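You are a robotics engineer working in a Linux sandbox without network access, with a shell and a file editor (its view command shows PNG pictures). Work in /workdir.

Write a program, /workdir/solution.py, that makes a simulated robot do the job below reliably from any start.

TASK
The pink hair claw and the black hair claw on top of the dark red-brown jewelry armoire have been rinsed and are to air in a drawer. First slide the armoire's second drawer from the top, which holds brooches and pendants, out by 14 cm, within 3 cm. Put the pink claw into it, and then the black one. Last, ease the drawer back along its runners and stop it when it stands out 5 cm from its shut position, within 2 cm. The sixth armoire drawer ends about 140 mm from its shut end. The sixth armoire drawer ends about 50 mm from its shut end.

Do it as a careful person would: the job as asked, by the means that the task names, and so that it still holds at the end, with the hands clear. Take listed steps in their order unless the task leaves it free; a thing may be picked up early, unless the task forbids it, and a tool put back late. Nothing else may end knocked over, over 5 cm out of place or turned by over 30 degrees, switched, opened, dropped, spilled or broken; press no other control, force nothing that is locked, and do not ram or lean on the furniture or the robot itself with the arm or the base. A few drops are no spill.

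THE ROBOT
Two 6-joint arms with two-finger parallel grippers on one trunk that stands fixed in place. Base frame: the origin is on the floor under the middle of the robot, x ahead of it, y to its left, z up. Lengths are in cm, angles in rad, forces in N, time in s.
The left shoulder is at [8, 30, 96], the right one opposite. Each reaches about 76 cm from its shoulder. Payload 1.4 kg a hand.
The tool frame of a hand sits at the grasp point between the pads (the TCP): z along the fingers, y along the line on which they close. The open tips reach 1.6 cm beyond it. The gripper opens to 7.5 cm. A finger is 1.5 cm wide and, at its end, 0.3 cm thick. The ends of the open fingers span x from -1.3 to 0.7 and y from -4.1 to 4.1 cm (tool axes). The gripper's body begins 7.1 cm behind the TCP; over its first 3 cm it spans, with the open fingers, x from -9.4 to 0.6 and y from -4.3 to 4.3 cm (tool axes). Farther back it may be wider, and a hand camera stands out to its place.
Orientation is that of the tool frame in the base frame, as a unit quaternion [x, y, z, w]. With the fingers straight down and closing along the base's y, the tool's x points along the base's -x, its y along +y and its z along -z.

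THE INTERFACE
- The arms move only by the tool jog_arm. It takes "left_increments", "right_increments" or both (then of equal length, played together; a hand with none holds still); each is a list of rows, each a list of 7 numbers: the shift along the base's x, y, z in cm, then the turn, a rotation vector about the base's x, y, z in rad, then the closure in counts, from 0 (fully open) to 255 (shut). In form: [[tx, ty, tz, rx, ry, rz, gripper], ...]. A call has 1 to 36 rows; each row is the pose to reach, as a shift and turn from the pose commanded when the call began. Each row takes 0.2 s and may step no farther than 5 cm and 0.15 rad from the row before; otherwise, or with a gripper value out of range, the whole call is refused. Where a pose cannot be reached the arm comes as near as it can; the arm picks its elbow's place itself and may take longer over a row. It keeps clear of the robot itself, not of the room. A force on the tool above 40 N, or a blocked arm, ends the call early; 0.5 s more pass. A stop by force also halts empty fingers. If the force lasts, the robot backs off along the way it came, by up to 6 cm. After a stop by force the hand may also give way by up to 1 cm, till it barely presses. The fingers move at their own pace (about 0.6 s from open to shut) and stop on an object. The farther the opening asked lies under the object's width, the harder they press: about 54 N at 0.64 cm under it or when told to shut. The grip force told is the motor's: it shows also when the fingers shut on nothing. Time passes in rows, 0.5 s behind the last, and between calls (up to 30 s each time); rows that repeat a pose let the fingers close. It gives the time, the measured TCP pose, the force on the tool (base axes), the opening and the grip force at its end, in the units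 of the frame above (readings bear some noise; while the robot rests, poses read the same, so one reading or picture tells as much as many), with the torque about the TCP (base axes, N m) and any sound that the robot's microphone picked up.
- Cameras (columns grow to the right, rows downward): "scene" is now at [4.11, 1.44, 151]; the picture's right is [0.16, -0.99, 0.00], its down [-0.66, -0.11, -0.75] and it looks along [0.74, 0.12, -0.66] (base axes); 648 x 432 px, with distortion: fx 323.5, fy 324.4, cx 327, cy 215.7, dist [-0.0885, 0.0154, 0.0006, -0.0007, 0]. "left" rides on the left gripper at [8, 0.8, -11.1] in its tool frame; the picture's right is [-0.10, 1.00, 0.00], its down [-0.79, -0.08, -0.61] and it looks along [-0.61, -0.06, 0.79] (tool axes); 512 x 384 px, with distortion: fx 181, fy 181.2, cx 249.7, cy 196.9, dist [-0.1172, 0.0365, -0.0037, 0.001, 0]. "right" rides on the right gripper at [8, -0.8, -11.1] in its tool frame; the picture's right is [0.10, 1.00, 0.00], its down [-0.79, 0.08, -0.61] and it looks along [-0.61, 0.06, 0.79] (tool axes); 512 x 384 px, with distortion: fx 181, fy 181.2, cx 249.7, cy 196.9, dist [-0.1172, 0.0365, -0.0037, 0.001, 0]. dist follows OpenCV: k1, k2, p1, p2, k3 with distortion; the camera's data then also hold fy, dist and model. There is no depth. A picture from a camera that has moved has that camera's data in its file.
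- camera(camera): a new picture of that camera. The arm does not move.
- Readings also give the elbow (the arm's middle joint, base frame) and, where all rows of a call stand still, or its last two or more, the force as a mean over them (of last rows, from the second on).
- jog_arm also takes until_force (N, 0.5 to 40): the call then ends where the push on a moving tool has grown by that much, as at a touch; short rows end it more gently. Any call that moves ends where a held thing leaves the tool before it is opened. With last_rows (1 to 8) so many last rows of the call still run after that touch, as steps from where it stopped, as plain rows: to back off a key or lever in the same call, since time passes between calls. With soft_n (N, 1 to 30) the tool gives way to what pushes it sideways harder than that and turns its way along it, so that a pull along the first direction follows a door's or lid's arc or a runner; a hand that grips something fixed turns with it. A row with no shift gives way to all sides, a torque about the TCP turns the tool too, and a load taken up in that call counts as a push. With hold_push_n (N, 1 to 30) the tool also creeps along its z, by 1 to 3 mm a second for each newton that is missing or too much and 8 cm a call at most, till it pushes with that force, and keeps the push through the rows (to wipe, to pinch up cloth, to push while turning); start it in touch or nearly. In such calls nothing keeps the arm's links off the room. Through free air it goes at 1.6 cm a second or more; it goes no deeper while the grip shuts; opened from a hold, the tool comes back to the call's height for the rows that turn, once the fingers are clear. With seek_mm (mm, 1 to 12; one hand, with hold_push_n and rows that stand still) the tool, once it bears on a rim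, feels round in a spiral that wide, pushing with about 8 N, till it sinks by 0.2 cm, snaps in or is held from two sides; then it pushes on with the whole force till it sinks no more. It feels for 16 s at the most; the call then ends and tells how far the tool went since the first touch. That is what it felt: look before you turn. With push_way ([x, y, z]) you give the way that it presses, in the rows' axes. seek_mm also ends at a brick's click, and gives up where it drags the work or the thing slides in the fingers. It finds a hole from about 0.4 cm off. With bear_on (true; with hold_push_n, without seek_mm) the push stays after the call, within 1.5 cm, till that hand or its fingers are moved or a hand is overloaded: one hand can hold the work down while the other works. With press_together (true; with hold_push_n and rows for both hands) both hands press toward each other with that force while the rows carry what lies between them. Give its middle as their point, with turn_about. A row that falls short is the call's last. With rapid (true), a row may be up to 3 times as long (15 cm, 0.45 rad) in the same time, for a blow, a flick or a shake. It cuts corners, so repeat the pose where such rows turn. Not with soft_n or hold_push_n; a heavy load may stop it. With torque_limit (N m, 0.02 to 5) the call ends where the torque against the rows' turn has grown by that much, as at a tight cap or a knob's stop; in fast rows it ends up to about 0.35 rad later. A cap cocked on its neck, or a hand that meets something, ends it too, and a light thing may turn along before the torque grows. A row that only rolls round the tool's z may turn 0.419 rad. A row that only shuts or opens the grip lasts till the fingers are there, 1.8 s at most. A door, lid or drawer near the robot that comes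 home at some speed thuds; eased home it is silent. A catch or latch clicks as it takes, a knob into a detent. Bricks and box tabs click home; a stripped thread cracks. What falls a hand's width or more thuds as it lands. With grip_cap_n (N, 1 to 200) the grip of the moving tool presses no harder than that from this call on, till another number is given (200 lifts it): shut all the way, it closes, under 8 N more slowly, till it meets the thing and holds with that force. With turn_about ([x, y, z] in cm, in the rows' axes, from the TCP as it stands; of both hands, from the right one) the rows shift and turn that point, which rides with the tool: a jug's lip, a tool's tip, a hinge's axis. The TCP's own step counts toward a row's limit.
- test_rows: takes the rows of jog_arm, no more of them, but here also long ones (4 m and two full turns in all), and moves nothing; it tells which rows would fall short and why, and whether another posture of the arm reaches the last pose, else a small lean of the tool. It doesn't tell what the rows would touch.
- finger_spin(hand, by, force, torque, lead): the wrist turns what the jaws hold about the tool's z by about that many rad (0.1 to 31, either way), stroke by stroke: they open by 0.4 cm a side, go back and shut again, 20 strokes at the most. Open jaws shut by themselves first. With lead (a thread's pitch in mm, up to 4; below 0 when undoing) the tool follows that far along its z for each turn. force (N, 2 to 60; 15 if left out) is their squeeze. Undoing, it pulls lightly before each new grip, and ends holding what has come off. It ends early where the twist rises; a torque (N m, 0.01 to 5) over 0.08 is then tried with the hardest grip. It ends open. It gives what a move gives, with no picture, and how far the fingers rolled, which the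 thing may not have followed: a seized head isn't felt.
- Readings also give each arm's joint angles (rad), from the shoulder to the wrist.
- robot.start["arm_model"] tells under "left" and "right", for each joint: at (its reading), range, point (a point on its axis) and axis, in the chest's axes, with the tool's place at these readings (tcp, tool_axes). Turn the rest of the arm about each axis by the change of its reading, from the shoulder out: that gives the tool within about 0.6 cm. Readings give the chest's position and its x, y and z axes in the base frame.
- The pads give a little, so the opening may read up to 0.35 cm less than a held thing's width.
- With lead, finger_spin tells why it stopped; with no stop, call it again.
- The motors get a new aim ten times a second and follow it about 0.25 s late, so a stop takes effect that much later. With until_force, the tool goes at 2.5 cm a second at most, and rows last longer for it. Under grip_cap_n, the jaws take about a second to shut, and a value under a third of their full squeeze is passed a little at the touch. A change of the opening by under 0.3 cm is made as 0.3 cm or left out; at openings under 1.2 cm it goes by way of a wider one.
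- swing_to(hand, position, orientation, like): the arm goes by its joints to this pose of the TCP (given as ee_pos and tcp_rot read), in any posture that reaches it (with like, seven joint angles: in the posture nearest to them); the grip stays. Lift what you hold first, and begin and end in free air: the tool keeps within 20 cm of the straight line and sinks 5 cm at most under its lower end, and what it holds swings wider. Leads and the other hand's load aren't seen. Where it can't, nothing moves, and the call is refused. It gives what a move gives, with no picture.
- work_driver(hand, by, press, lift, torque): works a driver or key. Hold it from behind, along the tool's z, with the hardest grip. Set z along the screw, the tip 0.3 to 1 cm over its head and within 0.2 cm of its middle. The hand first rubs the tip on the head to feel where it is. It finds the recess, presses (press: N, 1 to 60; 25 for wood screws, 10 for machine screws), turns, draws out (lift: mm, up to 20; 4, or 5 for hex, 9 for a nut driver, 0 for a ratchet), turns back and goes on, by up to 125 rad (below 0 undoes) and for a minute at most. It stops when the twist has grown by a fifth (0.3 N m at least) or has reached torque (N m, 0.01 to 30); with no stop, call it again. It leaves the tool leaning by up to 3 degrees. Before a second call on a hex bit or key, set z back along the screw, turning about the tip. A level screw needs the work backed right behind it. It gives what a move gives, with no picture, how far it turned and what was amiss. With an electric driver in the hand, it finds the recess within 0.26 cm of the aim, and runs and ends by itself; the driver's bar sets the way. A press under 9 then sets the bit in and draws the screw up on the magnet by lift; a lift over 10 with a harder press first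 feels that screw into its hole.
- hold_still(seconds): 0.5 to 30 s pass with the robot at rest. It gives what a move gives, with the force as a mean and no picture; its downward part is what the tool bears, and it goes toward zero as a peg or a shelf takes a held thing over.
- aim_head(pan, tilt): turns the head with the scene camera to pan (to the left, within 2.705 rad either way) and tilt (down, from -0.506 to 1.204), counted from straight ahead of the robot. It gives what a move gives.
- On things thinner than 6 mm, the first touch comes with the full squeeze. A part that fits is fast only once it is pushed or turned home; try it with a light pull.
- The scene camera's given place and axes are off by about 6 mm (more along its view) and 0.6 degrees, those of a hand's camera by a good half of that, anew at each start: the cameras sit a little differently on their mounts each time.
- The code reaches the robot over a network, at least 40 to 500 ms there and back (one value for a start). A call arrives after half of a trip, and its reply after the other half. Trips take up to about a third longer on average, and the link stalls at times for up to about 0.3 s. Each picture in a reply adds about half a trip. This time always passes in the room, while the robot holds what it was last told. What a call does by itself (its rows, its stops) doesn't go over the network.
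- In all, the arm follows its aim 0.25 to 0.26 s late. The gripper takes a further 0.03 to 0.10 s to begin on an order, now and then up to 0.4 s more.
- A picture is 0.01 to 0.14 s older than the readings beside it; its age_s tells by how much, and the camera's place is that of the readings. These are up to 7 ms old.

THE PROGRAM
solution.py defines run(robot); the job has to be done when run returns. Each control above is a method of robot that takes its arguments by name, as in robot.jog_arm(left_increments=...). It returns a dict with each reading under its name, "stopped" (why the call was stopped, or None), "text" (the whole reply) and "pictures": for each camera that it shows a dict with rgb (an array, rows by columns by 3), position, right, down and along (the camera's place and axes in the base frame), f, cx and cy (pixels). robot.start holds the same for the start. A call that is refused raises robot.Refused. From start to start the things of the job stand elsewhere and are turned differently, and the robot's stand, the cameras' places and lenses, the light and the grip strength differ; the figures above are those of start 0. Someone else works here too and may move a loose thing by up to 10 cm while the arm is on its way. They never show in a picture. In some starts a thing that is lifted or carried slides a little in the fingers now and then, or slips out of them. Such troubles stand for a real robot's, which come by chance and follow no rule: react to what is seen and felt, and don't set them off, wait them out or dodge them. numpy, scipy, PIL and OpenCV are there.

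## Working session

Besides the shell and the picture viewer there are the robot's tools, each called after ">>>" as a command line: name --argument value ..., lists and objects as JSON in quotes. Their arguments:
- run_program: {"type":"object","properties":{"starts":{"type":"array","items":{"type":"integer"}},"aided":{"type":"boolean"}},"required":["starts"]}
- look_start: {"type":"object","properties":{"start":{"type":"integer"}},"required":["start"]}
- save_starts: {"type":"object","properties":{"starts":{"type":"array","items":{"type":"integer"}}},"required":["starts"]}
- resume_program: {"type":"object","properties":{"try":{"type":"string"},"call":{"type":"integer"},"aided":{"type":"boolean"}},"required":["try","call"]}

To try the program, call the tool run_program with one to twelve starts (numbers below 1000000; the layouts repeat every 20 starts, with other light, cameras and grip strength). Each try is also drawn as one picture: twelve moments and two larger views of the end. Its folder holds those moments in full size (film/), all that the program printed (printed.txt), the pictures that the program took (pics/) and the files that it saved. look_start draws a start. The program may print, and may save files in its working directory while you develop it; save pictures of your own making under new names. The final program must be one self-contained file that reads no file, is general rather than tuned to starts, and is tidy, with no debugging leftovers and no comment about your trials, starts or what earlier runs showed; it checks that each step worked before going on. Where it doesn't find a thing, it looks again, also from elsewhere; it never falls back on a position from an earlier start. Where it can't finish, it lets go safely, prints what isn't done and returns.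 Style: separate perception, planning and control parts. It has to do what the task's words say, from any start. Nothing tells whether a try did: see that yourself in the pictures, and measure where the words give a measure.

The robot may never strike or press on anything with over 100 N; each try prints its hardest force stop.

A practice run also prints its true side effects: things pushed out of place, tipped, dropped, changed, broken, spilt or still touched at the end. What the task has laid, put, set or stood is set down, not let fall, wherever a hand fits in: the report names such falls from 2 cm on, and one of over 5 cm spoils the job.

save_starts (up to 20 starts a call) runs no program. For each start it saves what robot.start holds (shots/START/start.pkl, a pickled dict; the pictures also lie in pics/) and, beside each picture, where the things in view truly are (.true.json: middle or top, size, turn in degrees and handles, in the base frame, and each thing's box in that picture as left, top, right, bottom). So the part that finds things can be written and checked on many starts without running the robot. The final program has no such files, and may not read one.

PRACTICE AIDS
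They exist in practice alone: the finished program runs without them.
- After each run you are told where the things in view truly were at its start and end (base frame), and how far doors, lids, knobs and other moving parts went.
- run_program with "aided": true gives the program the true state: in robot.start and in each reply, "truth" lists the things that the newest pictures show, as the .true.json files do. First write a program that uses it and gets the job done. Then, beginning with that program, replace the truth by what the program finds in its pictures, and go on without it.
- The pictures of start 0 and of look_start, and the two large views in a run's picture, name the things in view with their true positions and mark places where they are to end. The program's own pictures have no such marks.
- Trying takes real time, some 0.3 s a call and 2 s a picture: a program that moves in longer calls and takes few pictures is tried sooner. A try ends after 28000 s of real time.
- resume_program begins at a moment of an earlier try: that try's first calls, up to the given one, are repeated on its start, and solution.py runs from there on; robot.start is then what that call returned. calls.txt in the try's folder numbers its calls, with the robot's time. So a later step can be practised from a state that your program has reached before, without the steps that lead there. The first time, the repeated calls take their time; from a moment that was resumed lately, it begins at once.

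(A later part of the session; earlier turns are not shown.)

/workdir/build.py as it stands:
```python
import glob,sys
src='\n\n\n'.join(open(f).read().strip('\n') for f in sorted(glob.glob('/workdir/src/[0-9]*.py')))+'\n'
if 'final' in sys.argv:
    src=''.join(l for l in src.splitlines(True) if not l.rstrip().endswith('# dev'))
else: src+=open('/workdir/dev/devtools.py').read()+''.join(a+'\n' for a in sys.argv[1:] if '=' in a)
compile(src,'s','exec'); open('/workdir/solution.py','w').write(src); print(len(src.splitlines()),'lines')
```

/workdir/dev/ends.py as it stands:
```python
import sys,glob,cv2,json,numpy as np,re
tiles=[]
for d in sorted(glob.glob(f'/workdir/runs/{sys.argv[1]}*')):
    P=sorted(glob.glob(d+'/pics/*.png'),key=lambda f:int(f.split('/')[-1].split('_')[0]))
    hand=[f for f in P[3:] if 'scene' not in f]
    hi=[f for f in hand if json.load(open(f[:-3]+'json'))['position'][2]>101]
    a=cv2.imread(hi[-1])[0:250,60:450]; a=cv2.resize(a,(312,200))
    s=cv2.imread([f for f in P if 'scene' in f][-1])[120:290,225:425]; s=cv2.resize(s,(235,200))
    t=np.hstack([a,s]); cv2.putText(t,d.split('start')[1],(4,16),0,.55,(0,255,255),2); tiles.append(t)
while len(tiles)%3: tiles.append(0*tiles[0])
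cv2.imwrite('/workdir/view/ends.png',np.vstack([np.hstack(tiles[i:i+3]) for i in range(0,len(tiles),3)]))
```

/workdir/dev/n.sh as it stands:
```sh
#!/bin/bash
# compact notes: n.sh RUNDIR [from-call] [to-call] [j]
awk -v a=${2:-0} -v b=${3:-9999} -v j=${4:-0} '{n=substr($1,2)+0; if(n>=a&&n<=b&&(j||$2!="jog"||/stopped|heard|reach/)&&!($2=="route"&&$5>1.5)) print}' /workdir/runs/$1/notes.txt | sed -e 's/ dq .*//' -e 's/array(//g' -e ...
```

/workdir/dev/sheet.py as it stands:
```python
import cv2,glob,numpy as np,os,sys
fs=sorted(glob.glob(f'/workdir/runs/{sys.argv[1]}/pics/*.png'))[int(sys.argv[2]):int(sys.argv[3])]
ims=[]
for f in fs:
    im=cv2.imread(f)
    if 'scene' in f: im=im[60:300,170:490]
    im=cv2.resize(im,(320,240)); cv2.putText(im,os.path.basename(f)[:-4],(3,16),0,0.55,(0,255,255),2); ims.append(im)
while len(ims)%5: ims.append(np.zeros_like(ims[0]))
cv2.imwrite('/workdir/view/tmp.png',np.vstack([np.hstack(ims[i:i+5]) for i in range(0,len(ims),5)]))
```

>>> run_program --starts '[4200,4222,4246,4267,4290,4312,4333,4356,4378,4399]'

```text
start 4200: the program ran to its end; ended at 265 s after 90 calls; force stops 0; side effects: none; picture: runs/034_start4200/film.png
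truly, at the start (base frame, cm): sixth armoire drawer middle [60.1, -12.7, 86.4], slid to 0.0 (shut 0.0, open 20.0); hair claw middle [47.6, -14.5, 105.2], turned 137.0 degrees; hair claw middle [58.8, -10.2, 105.2], turned 114.0 degrees; face wash tube middle [58.3, 37.4, 81.7], turned -105.0 degrees; scrunchie middle [45.4, 48.7, 73.6]; round hairbrush middle [58.6, 44.8, 79.2], turned -135.0 degrees; glass dish middle [24.5, -50.4, 68.7], turned -135.0 degrees; deodorant stick cap middle [15.1, -54.5, 82.1], turned -143.0 degrees; green bubble bath bottle flip top middle [67.5, 35.9, 83.0], turned to -0.0 degrees (shut 0.0, open 150.0); conditioner bottle middle [29.7, -65.1, 76.4], turned -131.0 degrees; witch hazel bottle cap middle [58.6, 51.4, 82.2], turned -105.0 degrees; shower caddy middle [63.1, 43.2, 80.7], turned -93.0 degrees; deodorant stick middle [15.1, -54.5, 74.7], turned -143.0 degrees; bubble bath bottle middle [67.6, 35.9, 77.5], turned -93.0 degrees; witch hazel bottle middle [58.6, 51.4, 77.5], turned -105.0 degrees; armoire side door middle [53.1, -33.2, 62.3], turned to 0.0 degrees (shut 0.0, open 95.0)
truly, at the end (base frame, cm): sixth armoire drawer middle [56.3, -9.3, 86.4], slid to 5.09 (shut 0.0, open 20.0); hair claw middle [51.1, -13.2, 86.2], turned 142.0 degrees; hair claw middle [57.6, -4.7, 86.2], turned 42.0 degrees; scrunchie middle [19.1, -56.2, 104.1]; back scrubber middle [28.3, -68.6, 114.5], turned -125.0 degrees; toothpaste tube middle [22.6, -72.8, 110.2], turned -135.0 degrees; cologne bottle cap middle [61.1, -33.2, 116.6], turned -127.0 degrees; cologne bottle middle [61.1, -33.2, 110.0], turned -127.0 degrees; woven basket middle [21.9, -76.4, 111.6], turned -135.0 degrees; deodorant stick cap middle [15.1, -54.5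, 82.1], turned -143.0 degrees; body mist bottle cap middle [24.2, -78.6, 117.1], turned -135.0 degrees; polish remover bottle middle [18.0, -77.4, 110.5], turned -135.0 degrees; hot line valve middle [64.0, -47.3, 126.4], turned to 90.0 degrees (shut 0.0, open 90.0); body mist bottle middle [54.4, -41.9, 151.4], turned -135.0 degrees
truly, parts that move: sixth armoire drawer slides from 0 (shut) to 200 (open) mm: 0 at the start, 0 to 155.4 on the way, 50.9 at the end; green bubble bath bottle flip top turns from 0 (shut) to 150 (open) degrees: -0 at the start, -0 to -0 on the way, -0 at the end; armoire side door turns from 0 (shut) to 95 (open) degrees: 0 at the start, 0 to 0 on the way, 0 at the end; pink hair claw jaw turns from 0 (shut) to 45 (open) degrees: -0 at the start, -0 to -0 on the way, -0 at the end; top armoire drawer slides from 0 (shut) to 200 (open) mm: 0 at the start, 0 to 0 on the way, 0 at the end; fifth armoire drawer slides from 0 (shut) to 200 (open) mm: 0 at the start, 0 to 0 on the way, 0 at the end; armoire lid turns from 0 (shut) to 88 (open) degrees: -0 at the start, -0 to -0 on the way, -0 at the end; hot line valve turns from 0 (shut) to 90 (open) degrees: 90 at the start, 90 to 90 on the way, 90 at the end

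start 4222: the program ran to its end; ended at 277 s after 93 calls; force stops 0; side effects: none; picture: runs/034_start4222/film.png
truly, at the start (base frame, cm): sixth armoire drawer middle [67.2, -5.6, 86.4], slid to 0.0 (shut 0.0, open 20.0); hair claw middle [71.1, 8.5, 105.2], turned -158.0 degrees; hair claw middle [54.8, -4.9, 105.2], turned -104.0 degrees; witch hazel bottle middle [41.0, -50.9, 76.2], turned -128.0 degrees; deodorant stick cap middle [22.1, -47.5, 82.1], turned -143.0 degrees; glass dish middle [31.6, -43.3, 68.7], turned -135.0 degrees; deodorant stick middle [22.1, -47.5, 74.7], turned -143.0 degrees; face wash tube middle [65.4, 44.5, 81.7], turned -105.0 degrees; conditioner bottle middle [36.8, -58.0, 76.4], turned -131.0 degrees; scrunchie middle [52.4, 55.8, 73.6]; black hair claw jaw middle [53.2, -4.5, 104.4], turned to -0.0 degrees (shut 0.0, open 45.0); armoire side door middle [60.2, -26.2, 62.3], turned to 0.0 degrees (shut 0.0, open 95.0); body mist bottle cap middle [16.4, -52.9, 79.9], turned -135.0 degrees; round hairbrush middle [65.7, 51.9, 79.2], turned -135.0 degrees; foot soak box middle [23.8, -58.2, 75.9], turned -141.0 degrees; cologne bottle middle [68.2, -26.1, 110.0], turned -127.0 degrees
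truly, at the end (base frame, cm): sixth armoire drawer middle [63.3, -2.2, 86.4], slid to 5.1 (shut 0.0, open 20.0); hair claw middle [57.5, -5.9, 86.2], turned 130.0 degrees; scrunchie middle [26.2, -49.2, 104.1]; scrunchie middle [19.6, -58.2, 103.6]; back scrubber middle [35.4, -61.5, 114.5], turned -125.0 degrees; toothpaste tube middle [29.7, -65.8, 110.2], turned -135.0 degrees; polish remover bottle cap middle [25.1, -70.4, 117.5], turned -135.0 degrees; woven basket middle [29.0, -69.3, 111.6], turned -135.0 degrees; polish remover bottle middle [25.1, -70.4, 110.5], turned -135.0 degrees; body mist bottle cap middle [31.3, -71.6, 117.1], turned -135.0 degrees; body mist bottle middle [31.3, -71.6, 109.8], turned -135.0 degrees; mousse can cap middle [20.5, -75.0, 118.0], turned -135.0 degrees; deodorant stick cap middle [22.1, -47.5, 82.1], turned -143.0 degrees; mousse can middle [20.5, -75.0, 110.8], turned -135.0 degrees; micellar water bottle middle [26.3, -76.5, 110.0], turned -135.0 degrees; deodorant stick middle [22.1, -47.5, 74.7], turned -143.0 degrees
truly, parts that move: sixth armoire drawer slides from 0 (shut) to 200 (open) mm: 0 at the start, 0 to 154.3 on the way, 51 at the end; black hair claw jaw turns from 0 (shut) to 45 (open) degrees: -0 at the start, -0 to -0 on the way, -0 at the end; armoire side door turns from 0 (shut) to 95 (open) degrees: 0 at the start, 0 to 0 on the way, 0 at the end; top armoire drawer slides from 0 (shut) to 200 (open) mm: 0 at the start, 0 to 0 on the way, 0 at the end; fifth armoire drawer slides from 0 (shut) to 200 (open) mm: 0 at the start, 0 to 0 on the way, 0 at the end; pink hair claw jaw turns from 0 (shut) to 45 (open) degrees: -0 at the start, -0 to -0 on the way, -0 at the end; armoire lid turns from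 0 (shut) to 88 (open) degrees: -0 at the start, -0 to -0 on the way, -0 at the end; fourth armoire drawer slides from 0 (shut) to 200 (open) mm: 0 at the start, 0 to 0 on the way, 0 at the end

start 4246: the program ran to its end; ended at 249 s after 86 calls; force stops 0; side effects: none; picture: runs/034_start4246/film.png
truly, at the start (base frame, cm): sixth armoire drawer middle [67.2, -26.8, 86.4], slid to 0.0 (shut 0.0, open 20.0); hair claw middle [64.2, -23.2, 105.2], turned 121.0 degrees; hair claw middle [53.6, -33.7, 105.2], turned -157.0 degrees; scrunchie middle [52.4, 34.6, 73.6]; round hairbrush middle [65.7, 30.7, 79.2], turned -135.0 degrees; black hair claw jaw middle [52.9, -32.1, 104.4], turned to -0.0 degrees (shut 0.0, open 45.0); witch hazel bottle cap middle [65.6, 37.3, 82.2], turned -105.0 degrees; face wash tube middle [65.4, 23.3, 81.7], turned -105.0 degrees; witch hazel bottle middle [65.6, 37.3, 77.5], turned -105.0 degrees; shower caddy middle [70.2, 29.0, 80.7], turned -93.0 degrees; blue lotion bottle pump middle [75.0, 29.2, 86.8], slid to -0.0 (shut 0.0, open 1.2); green bubble bath bottle flip top middle [74.6, 21.8, 83.0], turned to -0.0 degrees (shut 0.0, open 150.0); micellar water bottle cap middle [75.6, 36.2, 83.6], turned -105.0 degrees; lotion bottle middle [75.0, 28.8, 78.3], turned -93.0 degrees; bubble bath bottle middle [74.6, 21.8, 77.5], turned -93.0 degrees; top armoire drawer middle [68.0, -27.5, 93.9], slid to 0.0 (shut 0.0, open 20.0)
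truly, at the end (base frame, cm): sixth armoire drawer middle [63.3, -23.5, 86.4], slid to 5.09 (shut 0.0, open 20.0); hair claw middle [64.1, -21.3, 86.2], turned 59.0 degrees; hair claw middle [58.6, -27.6, 86.2], turned 137.0 degrees; scrunchie middle [26.2, -70.4, 104.1]; scrunchie middle [19.6, -79.4, 103.6]
truly, parts that move: sixth armoire drawer slides from 0 (shut) to 200 (open) mm: 0 at the start, 0 to 152.8 on the way, 50.9 at the end; black hair claw jaw turns from 0 (shut) to 45 (open) degrees: -0 at the start, -0 to -0 on the way, -0 at the end; blue lotion bottle pump slides from 0 (shut) to 12 (open) mm: -0 at the start, -0 to -0 on the way, -0 at the end; green bubble bath bottle flip top turns from 0 (shut) to 150 (open) degrees: -0 at the start, -0 to -0 on the way, -0 at the end; top armoire drawer slides from 0 (shut) to 200 (open) mm: 0 at the start, 0 to 0 on the way, 0 at the end; fifth armoire drawer slides from 0 (shut) to 200 (open) mm: 0 at the start, 0 to 0 on the way, 0 at the end; pink hair claw jaw turns from 0 (shut) to 45 (open) degrees: -0 at the start, -0 to -0 on the way, -0 at the end; fourth armoire drawer slides from 0 (shut) to 200 (open) mm: 0 at the start, 0 to 0 on the way, 0 at the end

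start 4267: the program ran to its end; ended at 273 s after 88 calls; force stops 0; side effects: none; picture: runs/034_start4267/film.png
truly, at the start (base frame, cm): sixth armoire drawer middle [66.4, 23.5, 86.4], slid to 0.0 (shut 0.0, open 20.0); hair claw middle [60.4, 40.8, 105.2], turned 174.0 degrees; hair claw middle [59.0, 4.1, 105.2], turned 36.0 degrees; deodorant stick cap middle [64.2, -37.9, 82.1], turned -98.0 degrees; face wash tube middle [29.8, 57.7, 81.7], turned -60.0 degrees; deodorant stick middle [64.2, -37.9, 74.7], turned -98.0 degrees; body mist bottle cap middle [64.0, -45.8, 79.9], turned -90.0 degrees; body mist bottle middle [64.0, -45.8, 73.0], turned -90.0 degrees; scrunchie middle [68.3, -36.2, 104.1]; antacid bottle cap middle [65.0, -51.4, 82.1], turned -100.0 degrees; green bubble bath bottle flip top middle [37.3, 63.1, 83.0], turned to -0.0 degrees (shut 0.0, open 150.0); glass dish middle [68.0, -28.3, 68.7], turned -90.0 degrees; scrunchie middle [12.6, 56.5, 73.6]; bubble bath bottle middle [37.4, 63.2, 77.5], turned -48.0 degrees; pink hair claw jaw middle [60.6, 42.4, 104.4], turned to -0.0 degrees (shut 0.0, open 45.0); antacid bottle middle [65.0, -51.4, 74.4], turned -100.0 degrees
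truly, at the end (base frame, cm): sixth armoire drawer middle [61.4, 23.2, 86.4], slid to 5.08 (shut 0.0, open 20.0); hair claw middle [60.8, 17.3, 86.2], turned 179.0 degrees; hair claw middle [58.8, 27.7, 86.2], turned 82.0 degrees; face wash tube middle [29.8, 57.7, 81.7], turned -60.0 degrees; blue lotion bottle pump middle [32.4, 68.7, 86.8], slid to -0.0 (shut 0.0, open 1.2); round hairbrush middle [24.8, 63.1, 79.2], turned -90.0 degrees; green bubble bath bottle flip top middle [37.3, 63.1, 83.0], turned to -0.0 degrees (shut 0.0, open 150.0)
truly, parts that move: sixth armoire drawer slides from 0 (shut) to 200 (open) mm: 0 at the start, 0 to 158.4 on the way, 50.8 at the end; green bubble bath bottle flip top turns from 0 (shut) to 150 (open) degrees: -0 at the start, -0 to -0 on the way, -0 at the end; pink hair claw jaw turns from 0 (shut) to 45 (open) degrees: -0 at the start, -0 to -0 on the way, -0 at the end; relief valve lever turns from 0 (shut) to 50 (open) degrees: -0 at the start, -0 to -0 on the way, -0 at the end; blue lotion bottle pump slides from 0 (shut) to 12 (open) mm: -0 at the start, -0 to -0 on the way, -0 at the end; top armoire drawer slides from 0 (shut) to 200 (open) mm: 0 at the start, 0 to 0 on the way, 0 at the end; black hair claw jaw turns from 0 (shut) to 45 (open) degrees: -0 at the start, -0 to 0.1 on the way, -0 at the end; fifth armoire drawer slides from 0 (shut) to 200 (open) mm: 0 at the start, 0 to 0 on the way, 0 at the end

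start 4290: the program ran to its end; ended at 274 s after 89 calls; force stops 0; side effects: none; picture: runs/034_start4290/film.png
truly, at the start (base frame, cm): sixth armoire drawer middle [66.4, 28.5, 86.4], slid to 0.0 (shut 0.0, open 20.0); hair claw middle [56.4, 47.2, 105.2], turned 4.0 degrees; hair claw middle [63.7, 13.2, 105.2], turned -17.0 degrees; deodorant stick cap middle [64.2, -32.9, 82.1], turned -98.0 degrees; body mist bottle cap middle [64.0, -40.8, 79.9], turned -90.0 degrees; deodorant stick middle [64.2, -32.9, 74.7], turned -98.0 degrees; body mist bottle middle [64.0, -40.8, 73.0], turned -90.0 degrees; scrunchie middle [68.3, -31.2, 104.1]; antacid bottle middle [65.0, -46.4, 74.4], turned -100.0 degrees; face wash tube middle [29.8, 62.7, 81.7], turned -60.0 degrees; pink hair claw jaw middle [56.6, 45.5, 104.4], turned to -0.0 degrees (shut 0.0, open 45.0); toner bottle cap middle [65.5, -53.5, 84.0], turned -90.0 degrees; glass dish middle [68.0, -23.3, 68.7], turned -90.0 degrees; scrunchie middle [70.0, -42.3, 103.6]; hair tie middle [66.5, -50.0, 102.5], turned -90.0 degrees; foot soak box middle [73.0, -39.3, 75.9], turned -96.0 degrees
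truly, at the end (base frame, cm): sixth armoire drawer middle [61.3, 28.2, 86.4], slid to 5.12 (shut 0.0, open 20.0); hair claw middle [59.8, 34.0, 86.2], turned 10.0 degrees; hair claw middle [62.2, 24.2, 86.2], turned 8.0 degrees
truly, parts that move: sixth armoire drawer slides from 0 (shut) to 200 (open) mm: 0 at the start, 0 to 153.2 on the way, 51.2 at the end; pink hair claw jaw turns from 0 (shut) to 45 (open) degrees: -0 at the start, -0 to -0 on the way, -0 at the end; top armoire drawer slides from 0 (shut) to 200 (open) mm: 0 at the start, 0 to 0 on the way, 0 at the end; black hair claw jaw turns from 0 (shut) to 45 (open) degrees: -0 at the start, -0 to -0 on the way, -0 at the end; fifth armoire drawer slides from 0 (shut) to 200 (open) mm: 0 at the start, 0 to 0 on the way, 0 at the end; armoire lid turns from 0 (shut) to 88 (open) degrees: -0 at the start, -0 to -0 on the way, -0 at the end; fourth armoire drawer slides from 0 (shut) to 200 (open) mm: 0 at the start, 0 to 0 on the way, 0 at the end; third armoire drawer slides from 0 (shut) to 200 (open) mm: 0 at the start, 0 to 0 on the way, 0 at the end

start 4312: the program ran to its end; ended at 279 s after 100 calls; force stops 0; side effects: none; picture: runs/034_start4312/film.png
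truly, at the start (base frame, cm): sixth armoire drawer middle [63.6, -23.3, 86.4], slid to 0.0 (shut 0.0, open 20.0); hair claw middle [58.5, -27.7, 105.2], turned -76.0 degrees; hair claw middle [61.0, -11.5, 105.2], turned 176.0 degrees; scrunchie middle [48.9, 38.1, 73.6]; face wash tube middle [61.9, 26.8, 81.7], turned -105.0 degrees; round hairbrush middle [62.1, 34.2, 79.2], turned -135.0 degrees; witch hazel bottle cap middle [62.1, 40.8, 82.2], turned -105.0 degrees; witch hazel bottle middle [62.1, 40.8, 77.5], turned -105.0 degrees; shower caddy middle [66.7, 32.6, 80.7], turned -93.0 degrees; pink hair claw jaw middle [56.9, -28.1, 104.4], turned to -0.0 degrees (shut 0.0, open 45.0); blue lotion bottle pump middle [71.5, 32.7, 86.8], slid to -0.0 (shut 0.0, open 1.2); green bubble bath bottle flip top middle [71.0, 25.3, 83.0], turned to -0.0 degrees (shut 0.0, open 150.0); lotion bottle middle [71.5, 32.3, 78.3], turned -93.0 degrees; bubble bath bottle middle [71.1, 25.3, 77.5], turned -93.0 degrees; micellar water bottle cap middle [72.1, 39.8, 83.6], turned -105.0 degrees; top armoire drawer middle [64.4, -23.9, 93.9], slid to 0.0 (shut 0.0, open 20.0)
truly, at the end (base frame, cm): sixth armoire drawer middle [59.6, -19.8, 86.4], slid to 5.33 (shut 0.0, open 20.0); scrunchie middle [22.7, -66.8, 104.1]; scrunchie middle [16.1, -75.9, 103.6]; back scrubber middle [31.8, -79.2, 114.5], turned -125.0 degrees; cologne bottle cap middle [64.6, -43.8, 116.6], turned -127.0 degrees; cologne bottle middle [64.6, -43.8, 110.0], turned -127.0 degrees
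truly, parts that move: sixth armoire drawer slides from 0 (shut) to 200 (open) mm: 0 at the start, 0 to 153.4 on the way, 53.3 at the end; pink hair claw jaw turns from 0 (shut) to 45 (open) degrees: -0 at the start, -0 to -0 on the way, -0 at the end; blue lotion bottle pump slides from 0 (shut) to 12 (open) mm: -0 at the start, -0 to -0 on the way, -0 at the end; green bubble bath bottle flip top turns from 0 (shut) to 150 (open) degrees: -0 at the start, -0 to -0 on the way, -0 at the end; top armoire drawer slides from 0 (shut) to 200 (open) mm: 0 at the start, 0 to 0 on the way, -0 at the end; fifth armoire drawer slides from 0 (shut) to 200 (open) mm: 0 at the start, 0 to 0 on the way, 0 at the end; black hair claw jaw turns from 0 (shut) to 45 (open) degrees: -0 at the start, -0 to -0 on the way, -0 at the end; fourth armoire drawer slides from 0 (shut) to 200 (open) mm: 0 at the start, 0 to 0 on the way, 0 at the end

start 4333: the program ran to its end; ended at 262 s after 89 calls; force stops 0; side effects: none; picture: runs/034_start4333/film.png
truly, at the start (base frame, cm): sixth armoire drawer middle [60.1, -26.8, 86.4], slid to 0.0 (shut 0.0, open 20.0); hair claw middle [47.7, -29.6, 105.2], turned 79.0 degrees; hair claw middle [61.9, -22.0, 105.2], turned 30.0 degrees; scrunchie middle [45.4, 34.6, 73.6]; round hairbrush middle [58.6, 30.7, 79.2], turned -135.0 degrees; witch hazel bottle cap middle [58.6, 37.3, 82.2], turned -105.0 degrees; face wash tube middle [58.3, 23.3, 81.7], turned -105.0 degrees; witch hazel bottle middle [58.6, 37.3, 77.5], turned -105.0 degrees; pink hair claw jaw middle [49.4, -29.9, 104.4], turned to -0.0 degrees (shut 0.0, open 45.0); shower caddy middle [63.1, 29.0, 80.7], turned -93.0 degrees; blue lotion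 bottle pump middle [67.9, 29.2, 86.8], slid to -0.0 (shut 0.0, open 1.2); green bubble bath bottle flip top middle [67.5, 21.8, 83.0], turned to -0.0 degrees (shut 0.0, open 150.0); micellar water bottle cap middle [68.5, 36.2, 83.6], turned -105.0 degrees; lotion bottle middle [67.9, 28.8, 78.3], turned -93.0 degrees; bubble bath bottle middle [67.6, 21.8, 77.5], turned -93.0 degrees; micellar water bottle middle [68.5, 36.2, 78.3], turned -105.0 degrees
truly, at the end (base frame, cm): sixth armoire drawer middle [56.2, -23.4, 86.4], slid to 5.2 (shut 0.0, open 20.0); hair claw middle [58.6, -19.3, 86.2], turned 43.0 degrees; hair claw middle [52.6, -26.2, 86.2], turned 37.0 degrees; scrunchie middle [19.1, -70.4, 104.1]; cologne bottle cap middle [61.1, -47.3, 116.6], turned -127.0 degrees; cologne bottle middle [61.1, -47.3, 110.0], turned -127.0 degrees; brooch middle [48.1, -28.3, 84.5], turned 91.0 degrees; armoire lid middle [64.3, -30.7, 102.2], turned to -0.0 degrees (shut 0.0, open 88.0); scrunchie middle [12.5, -79.4, 103.6]; back scrubber middle [28.3, -82.7, 114.5], turned -125.0 degrees
truly, parts that move: sixth armoire drawer slides from 0 (shut) to 200 (open) mm: 0 at the start, 0 to 154.7 on the way, 52 at the end; pink hair claw jaw turns from 0 (shut) to 45 (open) degrees: -0 at the start, -0 to 1.1 on the way, -0 at the end; blue lotion bottle pump slides from 0 (shut) to 12 (open) mm: -0 at the start, -0 to -0 on the way, -0 at the end; green bubble bath bottle flip top turns from 0 (shut) to 150 (open) degrees: -0 at the start, -0 to -0 on the way, -0 at the end; top armoire drawer slides from 0 (shut) to 200 (open) mm: 0 at the start, 0 to 0 on the way, 0 at the end; fifth armoire drawer slides from 0 (shut) to 200 (open) mm: 0 at the start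, 0 to 0 on the way, 0 at the end; black hair claw jaw turns from 0 (shut) to 45 (open) degrees: -0 at the start, -0 to -0 on the way, -0 at the end; fourth armoire drawer slides from 0 (shut) to 200 (open) mm: 0 at the start, 0 to 0 on the way, 0 at the end

start 4356: the program ran to its end; ended at 273 s after 91 calls; force stops 0; side effects: none; picture: runs/034_start4356/film.png
truly, at the start (base frame, cm): sixth armoire drawer middle [66.4, 18.5, 86.4], slid to 0.0 (shut 0.0, open 20.0); hair claw middle [63.2, 36.3, 105.2], turned -22.0 degrees; hair claw middle [57.3, 18.2, 105.2], turned 59.0 degrees; face wash tube middle [29.8, 52.7, 81.7], turned -60.0 degrees; deodorant stick cap middle [64.2, -42.9, 82.1], turned -98.0 degrees; green bubble bath bottle flip top middle [37.3, 58.1, 83.0], turned to -0.0 degrees (shut 0.0, open 150.0); round hairbrush middle [24.8, 58.1, 79.2], turned -90.0 degrees; deodorant stick middle [64.2, -42.9, 74.7], turned -98.0 degrees; bubble bath bottle middle [37.4, 58.2, 77.5], turned -48.0 degrees; shower caddy middle [29.1, 60.2, 80.7], turned -48.0 degrees; body mist bottle cap middle [64.0, -50.8, 79.9], turned -90.0 degrees; blue lotion bottle pump middle [32.4, 63.7, 86.8], slid to -0.0 (shut 0.0, open 1.2); scrunchie middle [68.3, -41.2, 104.1]; black hair claw jaw middle [58.7, 17.4, 104.4], turned to -0.0 degrees (shut 0.0, open 45.0); glass dish middle [68.0, -33.3, 68.7], turned -90.0 degrees; lotion bottle middle [32.7, 63.4, 78.3], turned -48.0 degrees
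truly, at the end (base frame, cm): sixth armoire drawer middle [61.1, 18.2, 86.4], slid to 5.34 (shut 0.0, open 20.0); hair claw middle [60.8, 14.2, 86.2], turned 1.0 degrees; hair claw middle [58.9, 24.0, 86.2], turned 3.0 degrees; relief valve lever middle [48.2, 64.2, 98.5], turned to -0.0 degrees (shut 0.0, open 50.0); blue lotion bottle pump middle [32.4, 63.7, 86.8], slid to -0.0 (shut 0.0, open 1.2); face wash tube middle [29.8, 52.7, 81.7], turned -60.0 degrees; round hairbrush middle [24.8, 58.1, 79.2], turned -90.0 degrees; green bubble bath bottle flip top middle [37.3, 58.1, 83.0], turned to -0.0 degrees (shut 0.0, open 150.0); witch hazel bottle cap middle [20.0, 62.8, 82.2], turned -60.0 degrees
truly, parts that move: sixth armoire drawer slides from 0 (shut) to 200 (open) mm: 0 at the start, 0 to 155.8 on the way, 53.4 at the end; green bubble bath bottle flip top turns from 0 (shut) to 150 (open) degrees: -0 at the start, -0 to -0 on the way, -0 at the end; blue lotion bottle pump slides from 0 (shut) to 12 (open) mm: -0 at the start, -0 to -0 on the way, -0 at the end; black hair claw jaw turns from 0 (shut) to 45 (open) degrees: -0 at the start, -0 to -0 on the way, -0 at the end; relief valve lever turns from 0 (shut) to 50 (open) degrees: -0 at the start, -0 to -0 on the way, -0 at the end; pink hair claw jaw turns from 0 (shut) to 45 (open) degrees: -0 at the start, -0 to -0 on the way, -0 at the end; top armoire drawer slides from 0 (shut) to 200 (open) mm: 0 at the start, 0 to 0 on the way, 0 at the end; fifth armoire drawer slides from 0 (shut) to 200 (open) mm: 0 at the start, 0 to 0 on the way, 0 at the end

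start 4378: the program ran to its end; ended at 242 s after 87 calls; force stops 0; side effects: none; picture: runs/034_start4378/film.png
truly, at the start (base frame, cm): sixth armoire drawer middle [66.4, 28.5, 86.4], slid to 0.0 (shut 0.0, open 20.0); hair claw middle [61.8, 37.9, 105.2], turned -81.0 degrees; hair claw middle [67.1, 18.8, 105.2], turned 4.0 degrees; deodorant stick cap middle [64.2, -32.9, 82.1], turned -98.0 degrees; body mist bottle cap middle [64.0, -40.8, 79.9], turned -90.0 degrees; deodorant stick middle [64.2, -32.9, 74.7], turned -98.0 degrees; antacid bottle cap middle [65.0, -46.4, 82.1], turned -100.0 degrees; body mist bottle middle [64.0, -40.8, 73.0], turned -90.0 degrees; antacid bottle middle [65.0, -46.4, 74.4], turned -100.0 degrees; face wash tube middle [29.8, 62.7, 81.7], turned -60.0 degrees; pink hair claw jaw middle [60.2, 37.7, 104.4], turned to -0.0 degrees (shut 0.0, open 45.0); toner bottle cap middle [65.5, -53.5, 84.0], turned -90.0 degrees; glass dish middle [68.0, -23.3, 68.7], turned -90.0 degrees; foot soak box middle [73.0, -39.3, 75.9], turned -96.0 degrees; top armoire drawer middle [67.5, 28.6, 93.9], slid to 0.0 (shut 0.0, open 20.0); fifth armoire drawer middle [66.4, 28.5, 77.0], slid to 0.0 (shut 0.0, open 20.0)
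truly, at the end (base frame, cm): sixth armoire drawer middle [61.4, 28.2, 86.4], slid to 5.05 (shut 0.0, open 20.0); hair claw middle [59.9, 34.1, 86.2], turned 1.0 degrees; face wash tube middle [29.8, 62.7, 81.7], turned -60.0 degrees
truly, parts that move: sixth armoire drawer slides from 0 (shut) to 200 (open) mm: 0 at the start, 0 to 158.4 on the way, 50.5 at the end; pink hair claw jaw turns from 0 (shut) to 45 (open) degrees: -0 at the start, -0 to -0 on the way, -0 at the end; top armoire drawer slides from 0 (shut) to 200 (open) mm: 0 at the start, 0 to 0 on the way, 0 at the end; fifth armoire drawer slides from 0 (shut) to 200 (open) mm: 0 at the start, 0 to 0 on the way, 0 at the end; black hair claw jaw turns from 0 (shut) to 45 (open) degrees: -0 at the start, -0 to -0 on the way, -0 at the end; armoire lid turns from 0 (shut) to 88 (open) degrees: -0 at the start, -0 to -0 on the way, -0 at the end; fourth armoire drawer slides from 0 (shut) to 200 (open) mm: 0 at the start, 0 to 0 on the way, 0 at the end; third armoire drawer slides from 0 (shut) to 200 (open) mm: 0 at the start, 0 to 0 on the way, 0 at the end

start 4399: the program ran to its end; ended at 293 s after 89 calls; force stops 0; side effects: none; picture: runs/034_start4399/film.png
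truly, at the start (base frame, cm): sixth armoire drawer middle [67.2, -5.6, 86.4], slid to 0.0 (shut 0.0, open 20.0); hair claw middle [57.7, 0.2, 105.2], turned -136.0 degrees; hair claw middle [51.1, -18.8, 105.2], turned 156.0 degrees; black hair claw jaw middle [51.8, -17.3, 104.4], turned to -0.0 degrees (shut 0.0, open 45.0); witch hazel bottle middle [41.0, -50.9, 76.2], turned -128.0 degrees; glass dish middle [31.6, -43.3, 68.7], turned -135.0 degrees; face wash tube middle [65.4, 44.5, 81.7], turned -105.0 degrees; conditioner bottle middle [36.8, -58.0, 76.4], turned -131.0 degrees; scrunchie middle [52.4, 55.8, 73.6]; armoire side door middle [60.2, -26.2, 62.3], turned to 0.0 degrees (shut 0.0, open 95.0); round hairbrush middle [65.7, 51.9, 79.2], turned -135.0 degrees; cologne bottle middle [68.2, -26.1, 110.0], turned -127.0 degrees; pink hair claw jaw middle [56.5, 1.5, 104.4], turned to -0.0 degrees (shut 0.0, open 45.0); green bubble bath bottle flip top middle [74.6, 43.0, 83.0], turned to -0.0 degrees (shut 0.0, open 150.0); top armoire drawer middle [68.0, -6.3, 93.9], slid to 0.0 (shut 0.0, open 20.0); shower caddy middle [70.2, 50.2, 80.7], turned -93.0 degrees
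truly, at the end (base frame, cm): sixth armoire drawer middle [63.2, -2.1, 86.4], slid to 5.25 (shut 0.0, open 20.0); hair claw middle [64.6, 2.4, 86.2], turned 131.0 degrees; scrunchie middle [26.2, -49.2, 104.1]; scrunchie middle [19.6, -58.2, 103.6]; back scrubber middle [35.4, -61.5, 114.5], turned -125.0 degrees; toothpaste tube middle [29.7, -65.8, 110.2], turned -135.0 degrees; polish remover bottle cap middle [25.1, -70.4, 117.5], turned -135.0 degrees; woven basket middle [29.0, -69.3, 111.6], turned -135.0 degrees; polish remover bottle middle [25.1, -70.4, 110.5], turned -135.0 degrees; body mist bottle cap middle [31.3, -71.6, 117.1], turned -135.0 degrees; body mist bottle middle [31.3, -71.6, 109.8], turned -135.0 degrees; mousse can cap middle [20.5, -75.0, 118.0], turned -135.0 degrees; mousse can middle [20.5, -75.0, 110.8], turned -135.0 degrees; deodorant stick cap middle [22.1, -47.5, 82.1], turned -143.0 degrees; micellar water bottle middle [26.3, -76.5, 110.0], turned -135.0 degrees; body mist bottle cap middle [16.4, -52.9, 79.9], turned -135.0 degrees
truly, parts that move: sixth armoire drawer slides from 0 (shut) to 200 (open) mm: 0 at the start, 0 to 153.6 on the way, 52.5 at the end; black hair claw jaw turns from 0 (shut) to 45 (open) degrees: -0 at the start, -0 to -0 on the way, -0 at the end; armoire side door turns from 0 (shut) to 95 (open) degrees: 0 at the start, 0 to 0 on the way, 0 at the end; pink hair claw jaw turns from 0 (shut) to 45 (open) degrees: -0 at the start, -0 to -0 on the way, -0 at the end; green bubble bath bottle flip top turns from 0 (shut) to 150 (open) degrees: -0 at the start, -0 to -0 on the way, -0 at the end; top armoire drawer slides from 0 (shut) to 200 (open) mm: 0 at the start, 0 to 0 on the way, 0 at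 the end; fifth armoire drawer slides from 0 (shut) to 200 (open) mm: 0 at the start, 0 to 0 on the way, 0 at the end; armoire lid turns from 0 (shut) to 88 (open) degrees: -0 at the start, -0 to -0 on the way, -0 at the end
```

```bash
cd /workdir && for d in runs/034_*; do echo -n "$(basename $d):$(wc -c < $d/printed.txt):$(ls $d/pics/*scene.png | wc -l) "; done; python3 dev/ends.py 034; python3 dev/sheet.py 034_start4312 9 24; sed -n 24,88p runs/034_start4312/calls.txt | awk '{printf "%s:%s:%s ", $1,$2,substr($4,1,3)}'
```

```text
034_start4200:0:6 034_start4222:0:6 034_start4246:0:6 034_start4267:0:6 034_start4290:0:6 034_start4312:0:6 034_start4333:0:6 034_start4356:0:6 034_start4378:0:6 034_start4399:0:6 24:68.4:cam 25:80.9:jog 26:83.9:jog 27:84.0:cam 28:87.0:jog 29:87.0:cam 30:91.2:jog 31:91.3:cam 32:95.0:jog 33:97.8:jog 34:104.6:jog 35:110.8:jog 36:110.9:cam 37:115.8:jog 38:117.0:jog 39:118.2:jog 40:118.3:cam 41:123.4:jog 42:124.8:jog 43:126.3:jog 44:129.5:jog 45:133.8:jog 46:133.9:cam 47:139.5:jog 48:139.5:cam 49:158.7:jog 50:162.5:jog 51:162.6:cam 52:165.5:jog 53:165.5:cam 54:169.4:jog 55:171.0:jog 56:172.2:jog 57:172.3:cam 58:176.3:jog 59:180.9:jog 60:189.0:jog 61:194.0:jog 62:194.1:cam 63:197.8:jog 64:199.2:jog 65:201.2:jog 66:201.2:cam 67:205.6:jog 68:209.4:jog 69:212.1:jog 70:214.1:jog 71:215.5:jog 72:215.5:cam 73:218.9:jog 74:220.2:jog 75:222.0:jog 76:222.1:cam 77:226.7:jog 78:228.9:jog 79:230.2:jog 80:231.4:jog 81:232.6:jog 82:235.6:jog 83:240.9:jog 84:241.0:cam 85:246.1:jog 86:249.9:jog 87:254.7:jog 88:254.8:cam 
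```

View /workdir/view/ends.png

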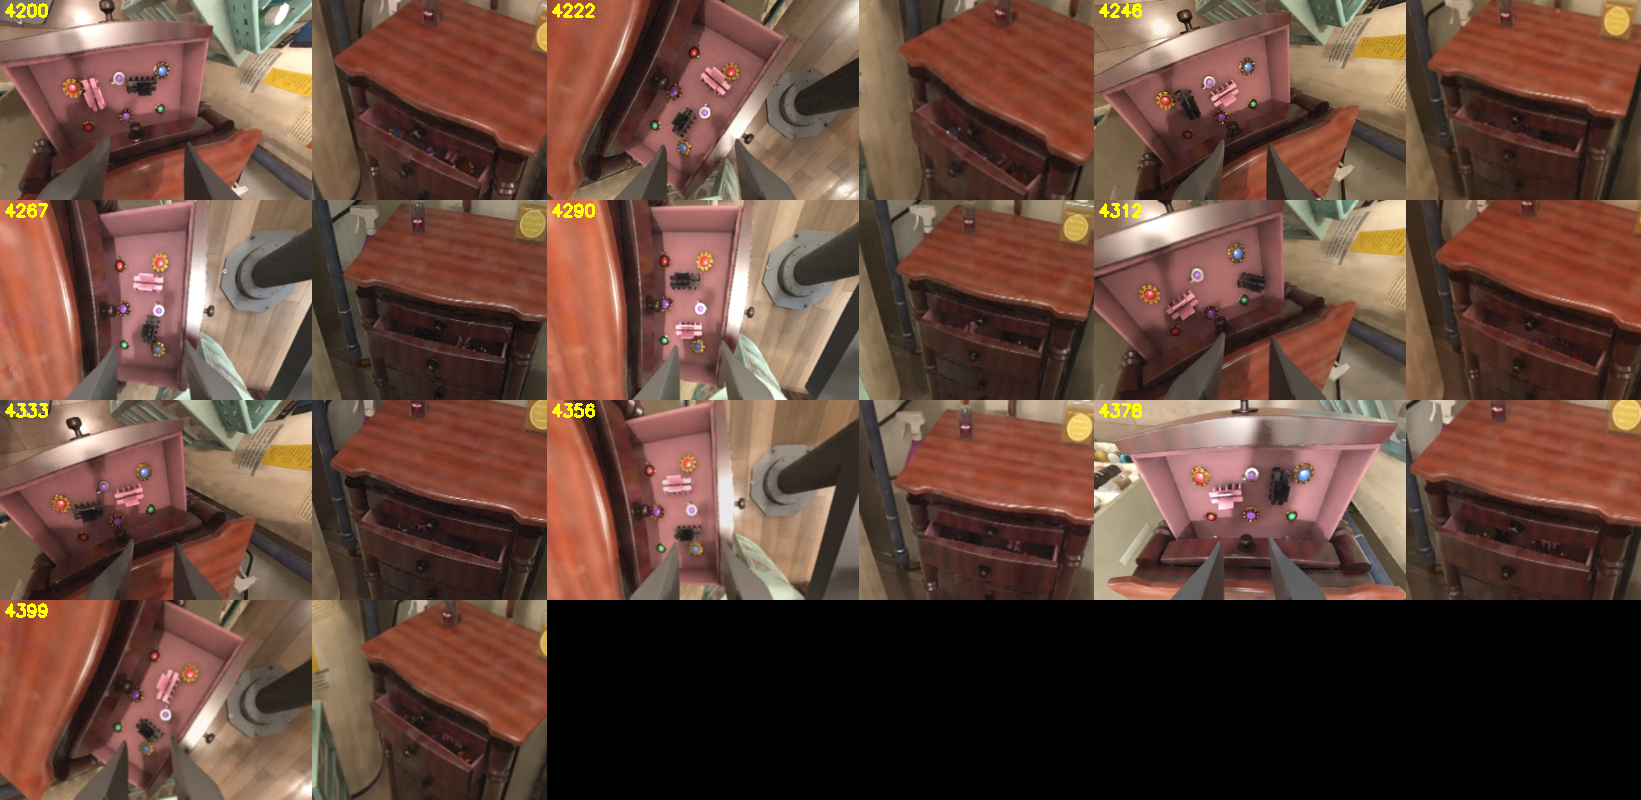

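View /workdir/view/tmp.png

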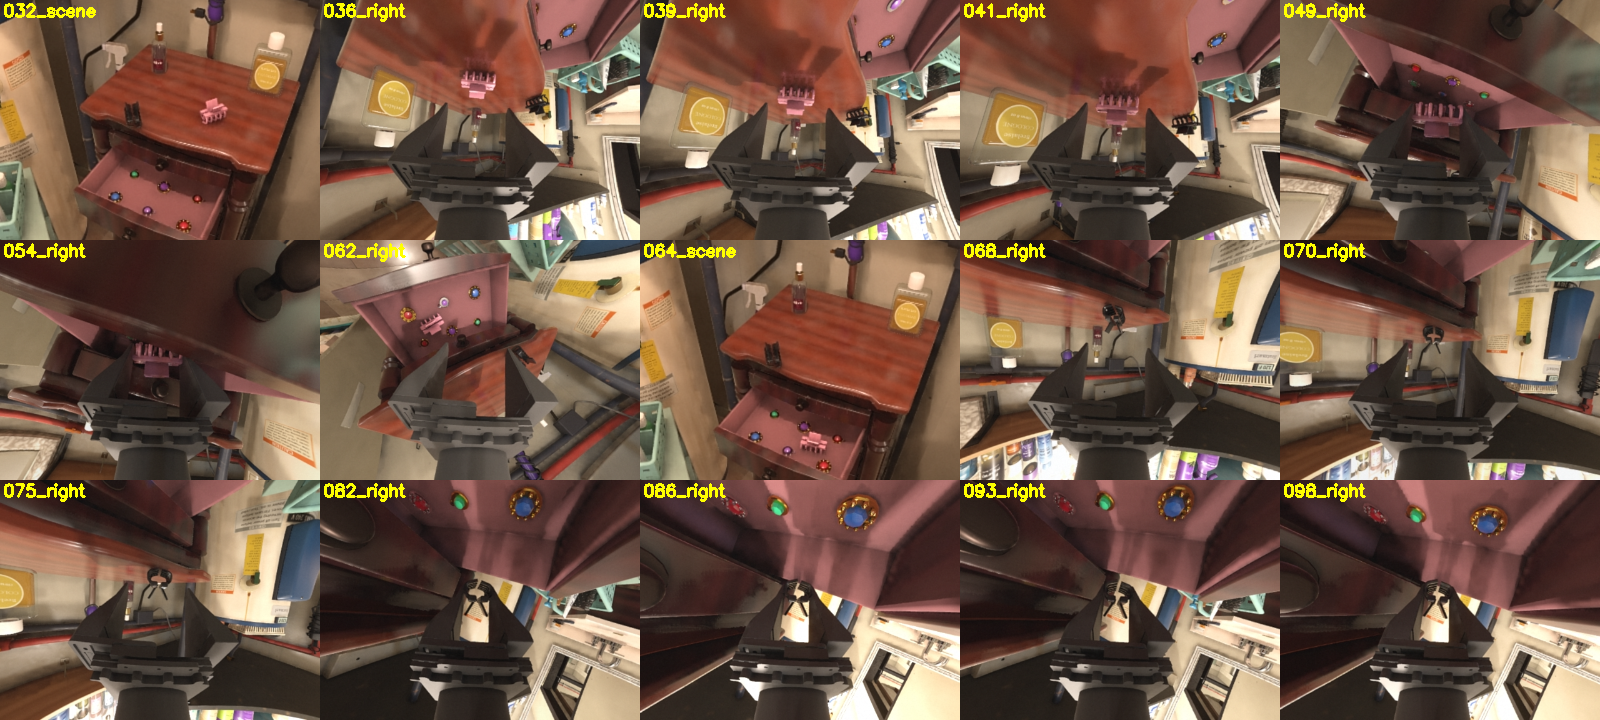

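```bash
cd /workdir && python3 build.py
```

```text
1841 lines
```

>>> run_program --starts '[4312]' --aided true

```text
start 4312: the program ran to its end; ended at 247 s after 90 calls; force stops 0; side effects: none; picture: runs/035_start4312/film.png
truly, at the start (base frame, cm): sixth armoire drawer middle [63.6, -23.3, 86.4], slid to 0.0 (shut 0.0, open 20.0); hair claw middle [58.5, -27.7, 105.2], turned -76.0 degrees; hair claw middle [61.0, -11.5, 105.2], turned 176.0 degrees; scrunchie middle [48.9, 38.1, 73.6]; face wash tube middle [61.9, 26.8, 81.7], turned -105.0 degrees; round hairbrush middle [62.1, 34.2, 79.2], turned -135.0 degrees; witch hazel bottle cap middle [62.1, 40.8, 82.2], turned -105.0 degrees; witch hazel bottle middle [62.1, 40.8, 77.5], turned -105.0 degrees; shower caddy middle [66.7, 32.6, 80.7], turned -93.0 degrees; pink hair claw jaw middle [56.9, -28.1, 104.4], turned to -0.0 degrees (shut 0.0, open 45.0); blue lotion bottle pump middle [71.5, 32.7, 86.8], slid to -0.0 (shut 0.0, open 1.2); green bubble bath bottle flip top middle [71.0, 25.3, 83.0], turned to -0.0 degrees (shut 0.0, open 150.0); lotion bottle middle [71.5, 32.3, 78.3], turned -93.0 degrees; bubble bath bottle middle [71.1, 25.3, 77.5], turned -93.0 degrees; micellar water bottle cap middle [72.1, 39.8, 83.6], turned -105.0 degrees; top armoire drawer middle [64.4, -23.9, 93.9], slid to 0.0 (shut 0.0, open 20.0)
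truly, at the end (base frame, cm): sixth armoire drawer middle [59.6, -19.8, 86.4], slid to 5.32 (shut 0.0, open 20.0); hair claw middle [62.6, -17.0, 86.2], turned -139.0 degrees; hair claw middle [54.9, -24.2, 86.2], turned 139.0 degrees; scrunchie middle [22.7, -66.8, 104.1]; scrunchie middle [16.1, -75.9, 103.6]; back scrubber middle [31.8, -79.2, 114.5], turned -125.0 degrees; cologne bottle cap middle [64.6, -43.8, 116.6], turned -127.0 degrees; cologne bottle middle [64.6, -43.8, 110.0], turned -127.0 degrees; deodorant stick cap middle [18.6, -65.1, 82.1], turned -143.0 degrees
truly, parts that move: sixth armoire drawer slides from 0 (shut) to 200 (open) mm: 0 at the start, 0 to 153.6 on the way, 53.2 at the end; pink hair claw jaw turns from 0 (shut) to 45 (open) degrees: -0 at the start, -0 to -0 on the way, -0 at the end; blue lotion bottle pump slides from 0 (shut) to 12 (open) mm: -0 at the start, -0 to -0 on the way, -0 at the end; green bubble bath bottle flip top turns from 0 (shut) to 150 (open) degrees: -0 at the start, -0 to -0 on the way, -0 at the end; top armoire drawer slides from 0 (shut) to 200 (open) mm: 0 at the start, 0 to 0 on the way, 0 at the end; fifth armoire drawer slides from 0 (shut) to 200 (open) mm: 0 at the start, 0 to 0 on the way, 0 at the end; black hair claw jaw turns from 0 (shut) to 45 (open) degrees: -0 at the start, -0 to -0 on the way, -0 at the end; fourth armoire drawer slides from 0 (shut) to 200 (open) mm: 0 at the start, 0 to 0 on the way, 0 at the end
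calls 90 wall 455
```

```bash
cd /workdir && cp view/solution_v5.py solution.py && cd dev && ./n.sh 035_start4312 47 86 1 | grep -v "rests\|found" | cut -c1-150
```

```text
[47] jog r 12 [-3.77 0.66 9.24] -> [ 6.32 -2.45 94.18] F [ 0. -1. -2.] gap 7.37 0.00 
[47] look r c3.6 r3.5 s0.18 p26 az-108 y26 at[ 4.4 1.5 105.2]
[48] jog r 10 [-1.36 -3.66 10.78] -> [ 4.41 1.35 106.74] F [-5. 0. -3.] gap 7.37 0.10 
[49] hand right 0.88 476 d [-0.22 0.51 0.17 -0. -0.48 0.07] opening 15.46
[50] jog r 14 [-25.3 -25.71 11.93] -> [ 6.64 38.71 118.62] F [1. 2. 5.] gap 7.37 0.00 
[51] scene 0.87 415 opening 15.45 0.12
[51] option 1 False 3.10 r c2.6 r0.6 s0.12 p56 az-140 y-0 at[ -2.2 -7.1 104.9] r c2.4 r1.2 s0.74 p43 az-166 y13 at[ 3.4 5.1 87.1]
[52] jog r 2 [0. 0. 0.] -> [ 6.63 38.75 118.58] F [1. 2. 2.] gap 7.37 0.10 
[53] jog r 16 [30.81 28.45 -8.68] -> [ 2.24 -3. 110.27] F [-7. -4. -6.] gap 7.37 0.00 
[54] hand right 0.78 240 d [ 0.6 -0.21 0.15 -0.57 0.04 -0.4 ] opening 15.45
[54] refined [-0.24 -0.03 0.05] -0.16 0.73 1.00
[54] take r c2.6 r0.6 s0.12 p56 az-141 y-0 at[ -2.4 -7.1 104.9]
[55] jog r 3 [ 1.17 -0.3 -1.9 ] -> [ 1.94 -4.2 109.38] F [1. 2. 3.] gap 7.37 0.10 
[56] hand right 0.82 232 d [ 0.27 -0.18 0.01 -0.04 0.01 0.18] opening 15.45
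[56] refined [-0.01 -0.02 0.02] -0.74 0.68 1.00
[57] jog r 9 [ 2.81 -0.86 -2.86] -> [ 0.85 -4.97 107.5 ] F [-2. -1. -1.] gap 7.37 0.10 stopped in row 6 (right hand): the force on the tool changed by
[58] jog r 5 [ 1.45 -0.42 -0.97] -> [ -0.19 -5.26 106.79] F [-4. -2. -2.] gap 7.37 0.10 
[59] jog r 3 [ 0.4 0.01 -0.19] -> [ -0.51 -5.6 106.6 ] F [-9. -4. -5.] gap 7.37 0.00 
[60] hand right 0.79 252 d [-0.09 0.06 -0.2 0.11 0.01 -0.33] opening 15.45
[60] refined [ 0.06 -0.05 0.02] 0.15 0.62 1.00
[61] jog r 7 [ 2.39 0.1 -1.5 ] -> [ -2.45 -7.29 105.24] F [-5. -1. -2.] gap 7.37 0.10 
[62] hand right 0.80 228 d [ 0.02 0.16 -0.13 0.06 -0.01 -0.37] opening 15.45
[63] jog r 6 [0. 0. 0.] -> [ -2.64 -7.38 104.99] F [-2. -2. 0.] gap 3.19 16.80 
[63] put r c2.7 r1.2 s0.71 p43 az-167 y13 at[ 3.3 5.1 87.1]
[64] jog r 6 [-0.07 -0.03 2.95] -> [ -2.65 -7.27 107.67] F [-3. -1. -1.] gap 3.19 16.70 
[65] jog r 20 [-17.43 -4.03 -10.55] -> [ 7.84 7.04 95.79] F [4. 2. 1.] gap 3.15 17.50 
[66] hand right 0.87 362 d [-0.43 -0.52 0.5 0.25 0.26 -0. ] opening 15.39
[67] jog r 11 [ 1.59 -0.73 -4.75] -> [ 5.7 5.89 92.48] F [1. 1. 2.] gap 3.15 16.70 
[68] jog r 3 [-0.04 -0.13 -0.7 ] -> [ 5.74 5.97 91.53] F [0. 2. 1.] gap 3.15 17.40 
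[69] hand right 0.83 328 d [ 0.04 -0.16 0.04 -0.23 -0.29 0.14] opening 15.26
[70] jog r 11 [ 2.29 -0.96 -4.47] -> [ 3.19 5.22 87.18] F [-1. 0. 1.] gap 3.15 16.80 
[71] jog r 2 [0. 0. 0.] -> [ 3.11 5.03 87.24] F [-1. 1. 1.] gap 4.56 0.10 
[72] jog r 13 [-4.53 1.4 8.92] -> [ 7.81 7.21 94.82] F [-1. -2. -3.] gap 4.56 0.10 
[72] look r c3.1 r3.5 s0.11 p25 az-105 y25 at[ 3.8 1.6 105.5]
[73] jog r 10 [ 6.84 2.53 10.85] -> [ 3.71 1.36 107.1 ] F [2. 1. 4.] gap 4.56 0.10 
[74] hand right 0.80 494 d [-0.19 0.14 0.64 -1.47 0.5 0.8 ] opening 15.44
[74] knob l c0.6 r1.2 s0.27 p80 az-180 y1 at[15.6 -0. 87.4]
[75] jog l 2 [0. 0. 0.] -> [ 57.48 -21.27 118.22] F [-0. 0. 1.] gap 4.43 0.10 
[76] jog r 14 [-25.94 -25.49 11.59] -> [ 6.74 39.36 118.7 ] F [ 1. 3. -5.] gap 4.56 0.10 
[77] jog l 21 [ 10.34 -37.4 -28.23] -> [24.27 -0.14 89.28] F [ 2. -0. 4.] gap 4.43 0.00 
[78] hand left 0.89 465 d [ 0.15 -0.24 -0.07 -0.05 -0.2 -0.12] opening 15.29
[79] jog l 6 [ 2.98 -3.36 -0.83] -> [20.21 -0.01 88.45] F [-1. 2. 2.] gap 4.43 0.10 
[80] hand left 0.92 469 d [-0. 0.13 0.01 -0.02 0.17 -0.15] opening 15.40
[81] jog l 6 [ 1.57 -1.33 -0.47] -> [18.15 0.11 87.83] F [-3. 3. 2.] gap 4.43 0.10 
[82] jog l 7 [ 2.01 -1.74 -0.32] -> [15.54 0.15 87.62] F [-2. 3. 2.] gap 4.43 0.10 
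[83] jog l 6 [0. 0. 0.] -> [15.49 -0.2 87.55] F [-2. 3. 1.] gap 2.01 58.80 
[84] jog l 16 [ 7.64 -7.21 0.24] -> [ 5.52 -0.49 87.43] F [-7. 8. 3.] gap 2.01 59.20 
[85] hand left 0.86 532 d [-0.21 0.49 0.09 0.13 0.15 0.42] opening 5.22
[86] jog l 3 [-0.26 0.24 -0.01] -> [ 5.3 -0. 87.54] F [-3. 3. 3.] gap 2.01 59.90 
```

```bash
cd /workdir && python3 build.py final && cmp solution.py view/solution_v5.py && echo "final build in place"
```

```text
1762 lines
final build in place
```

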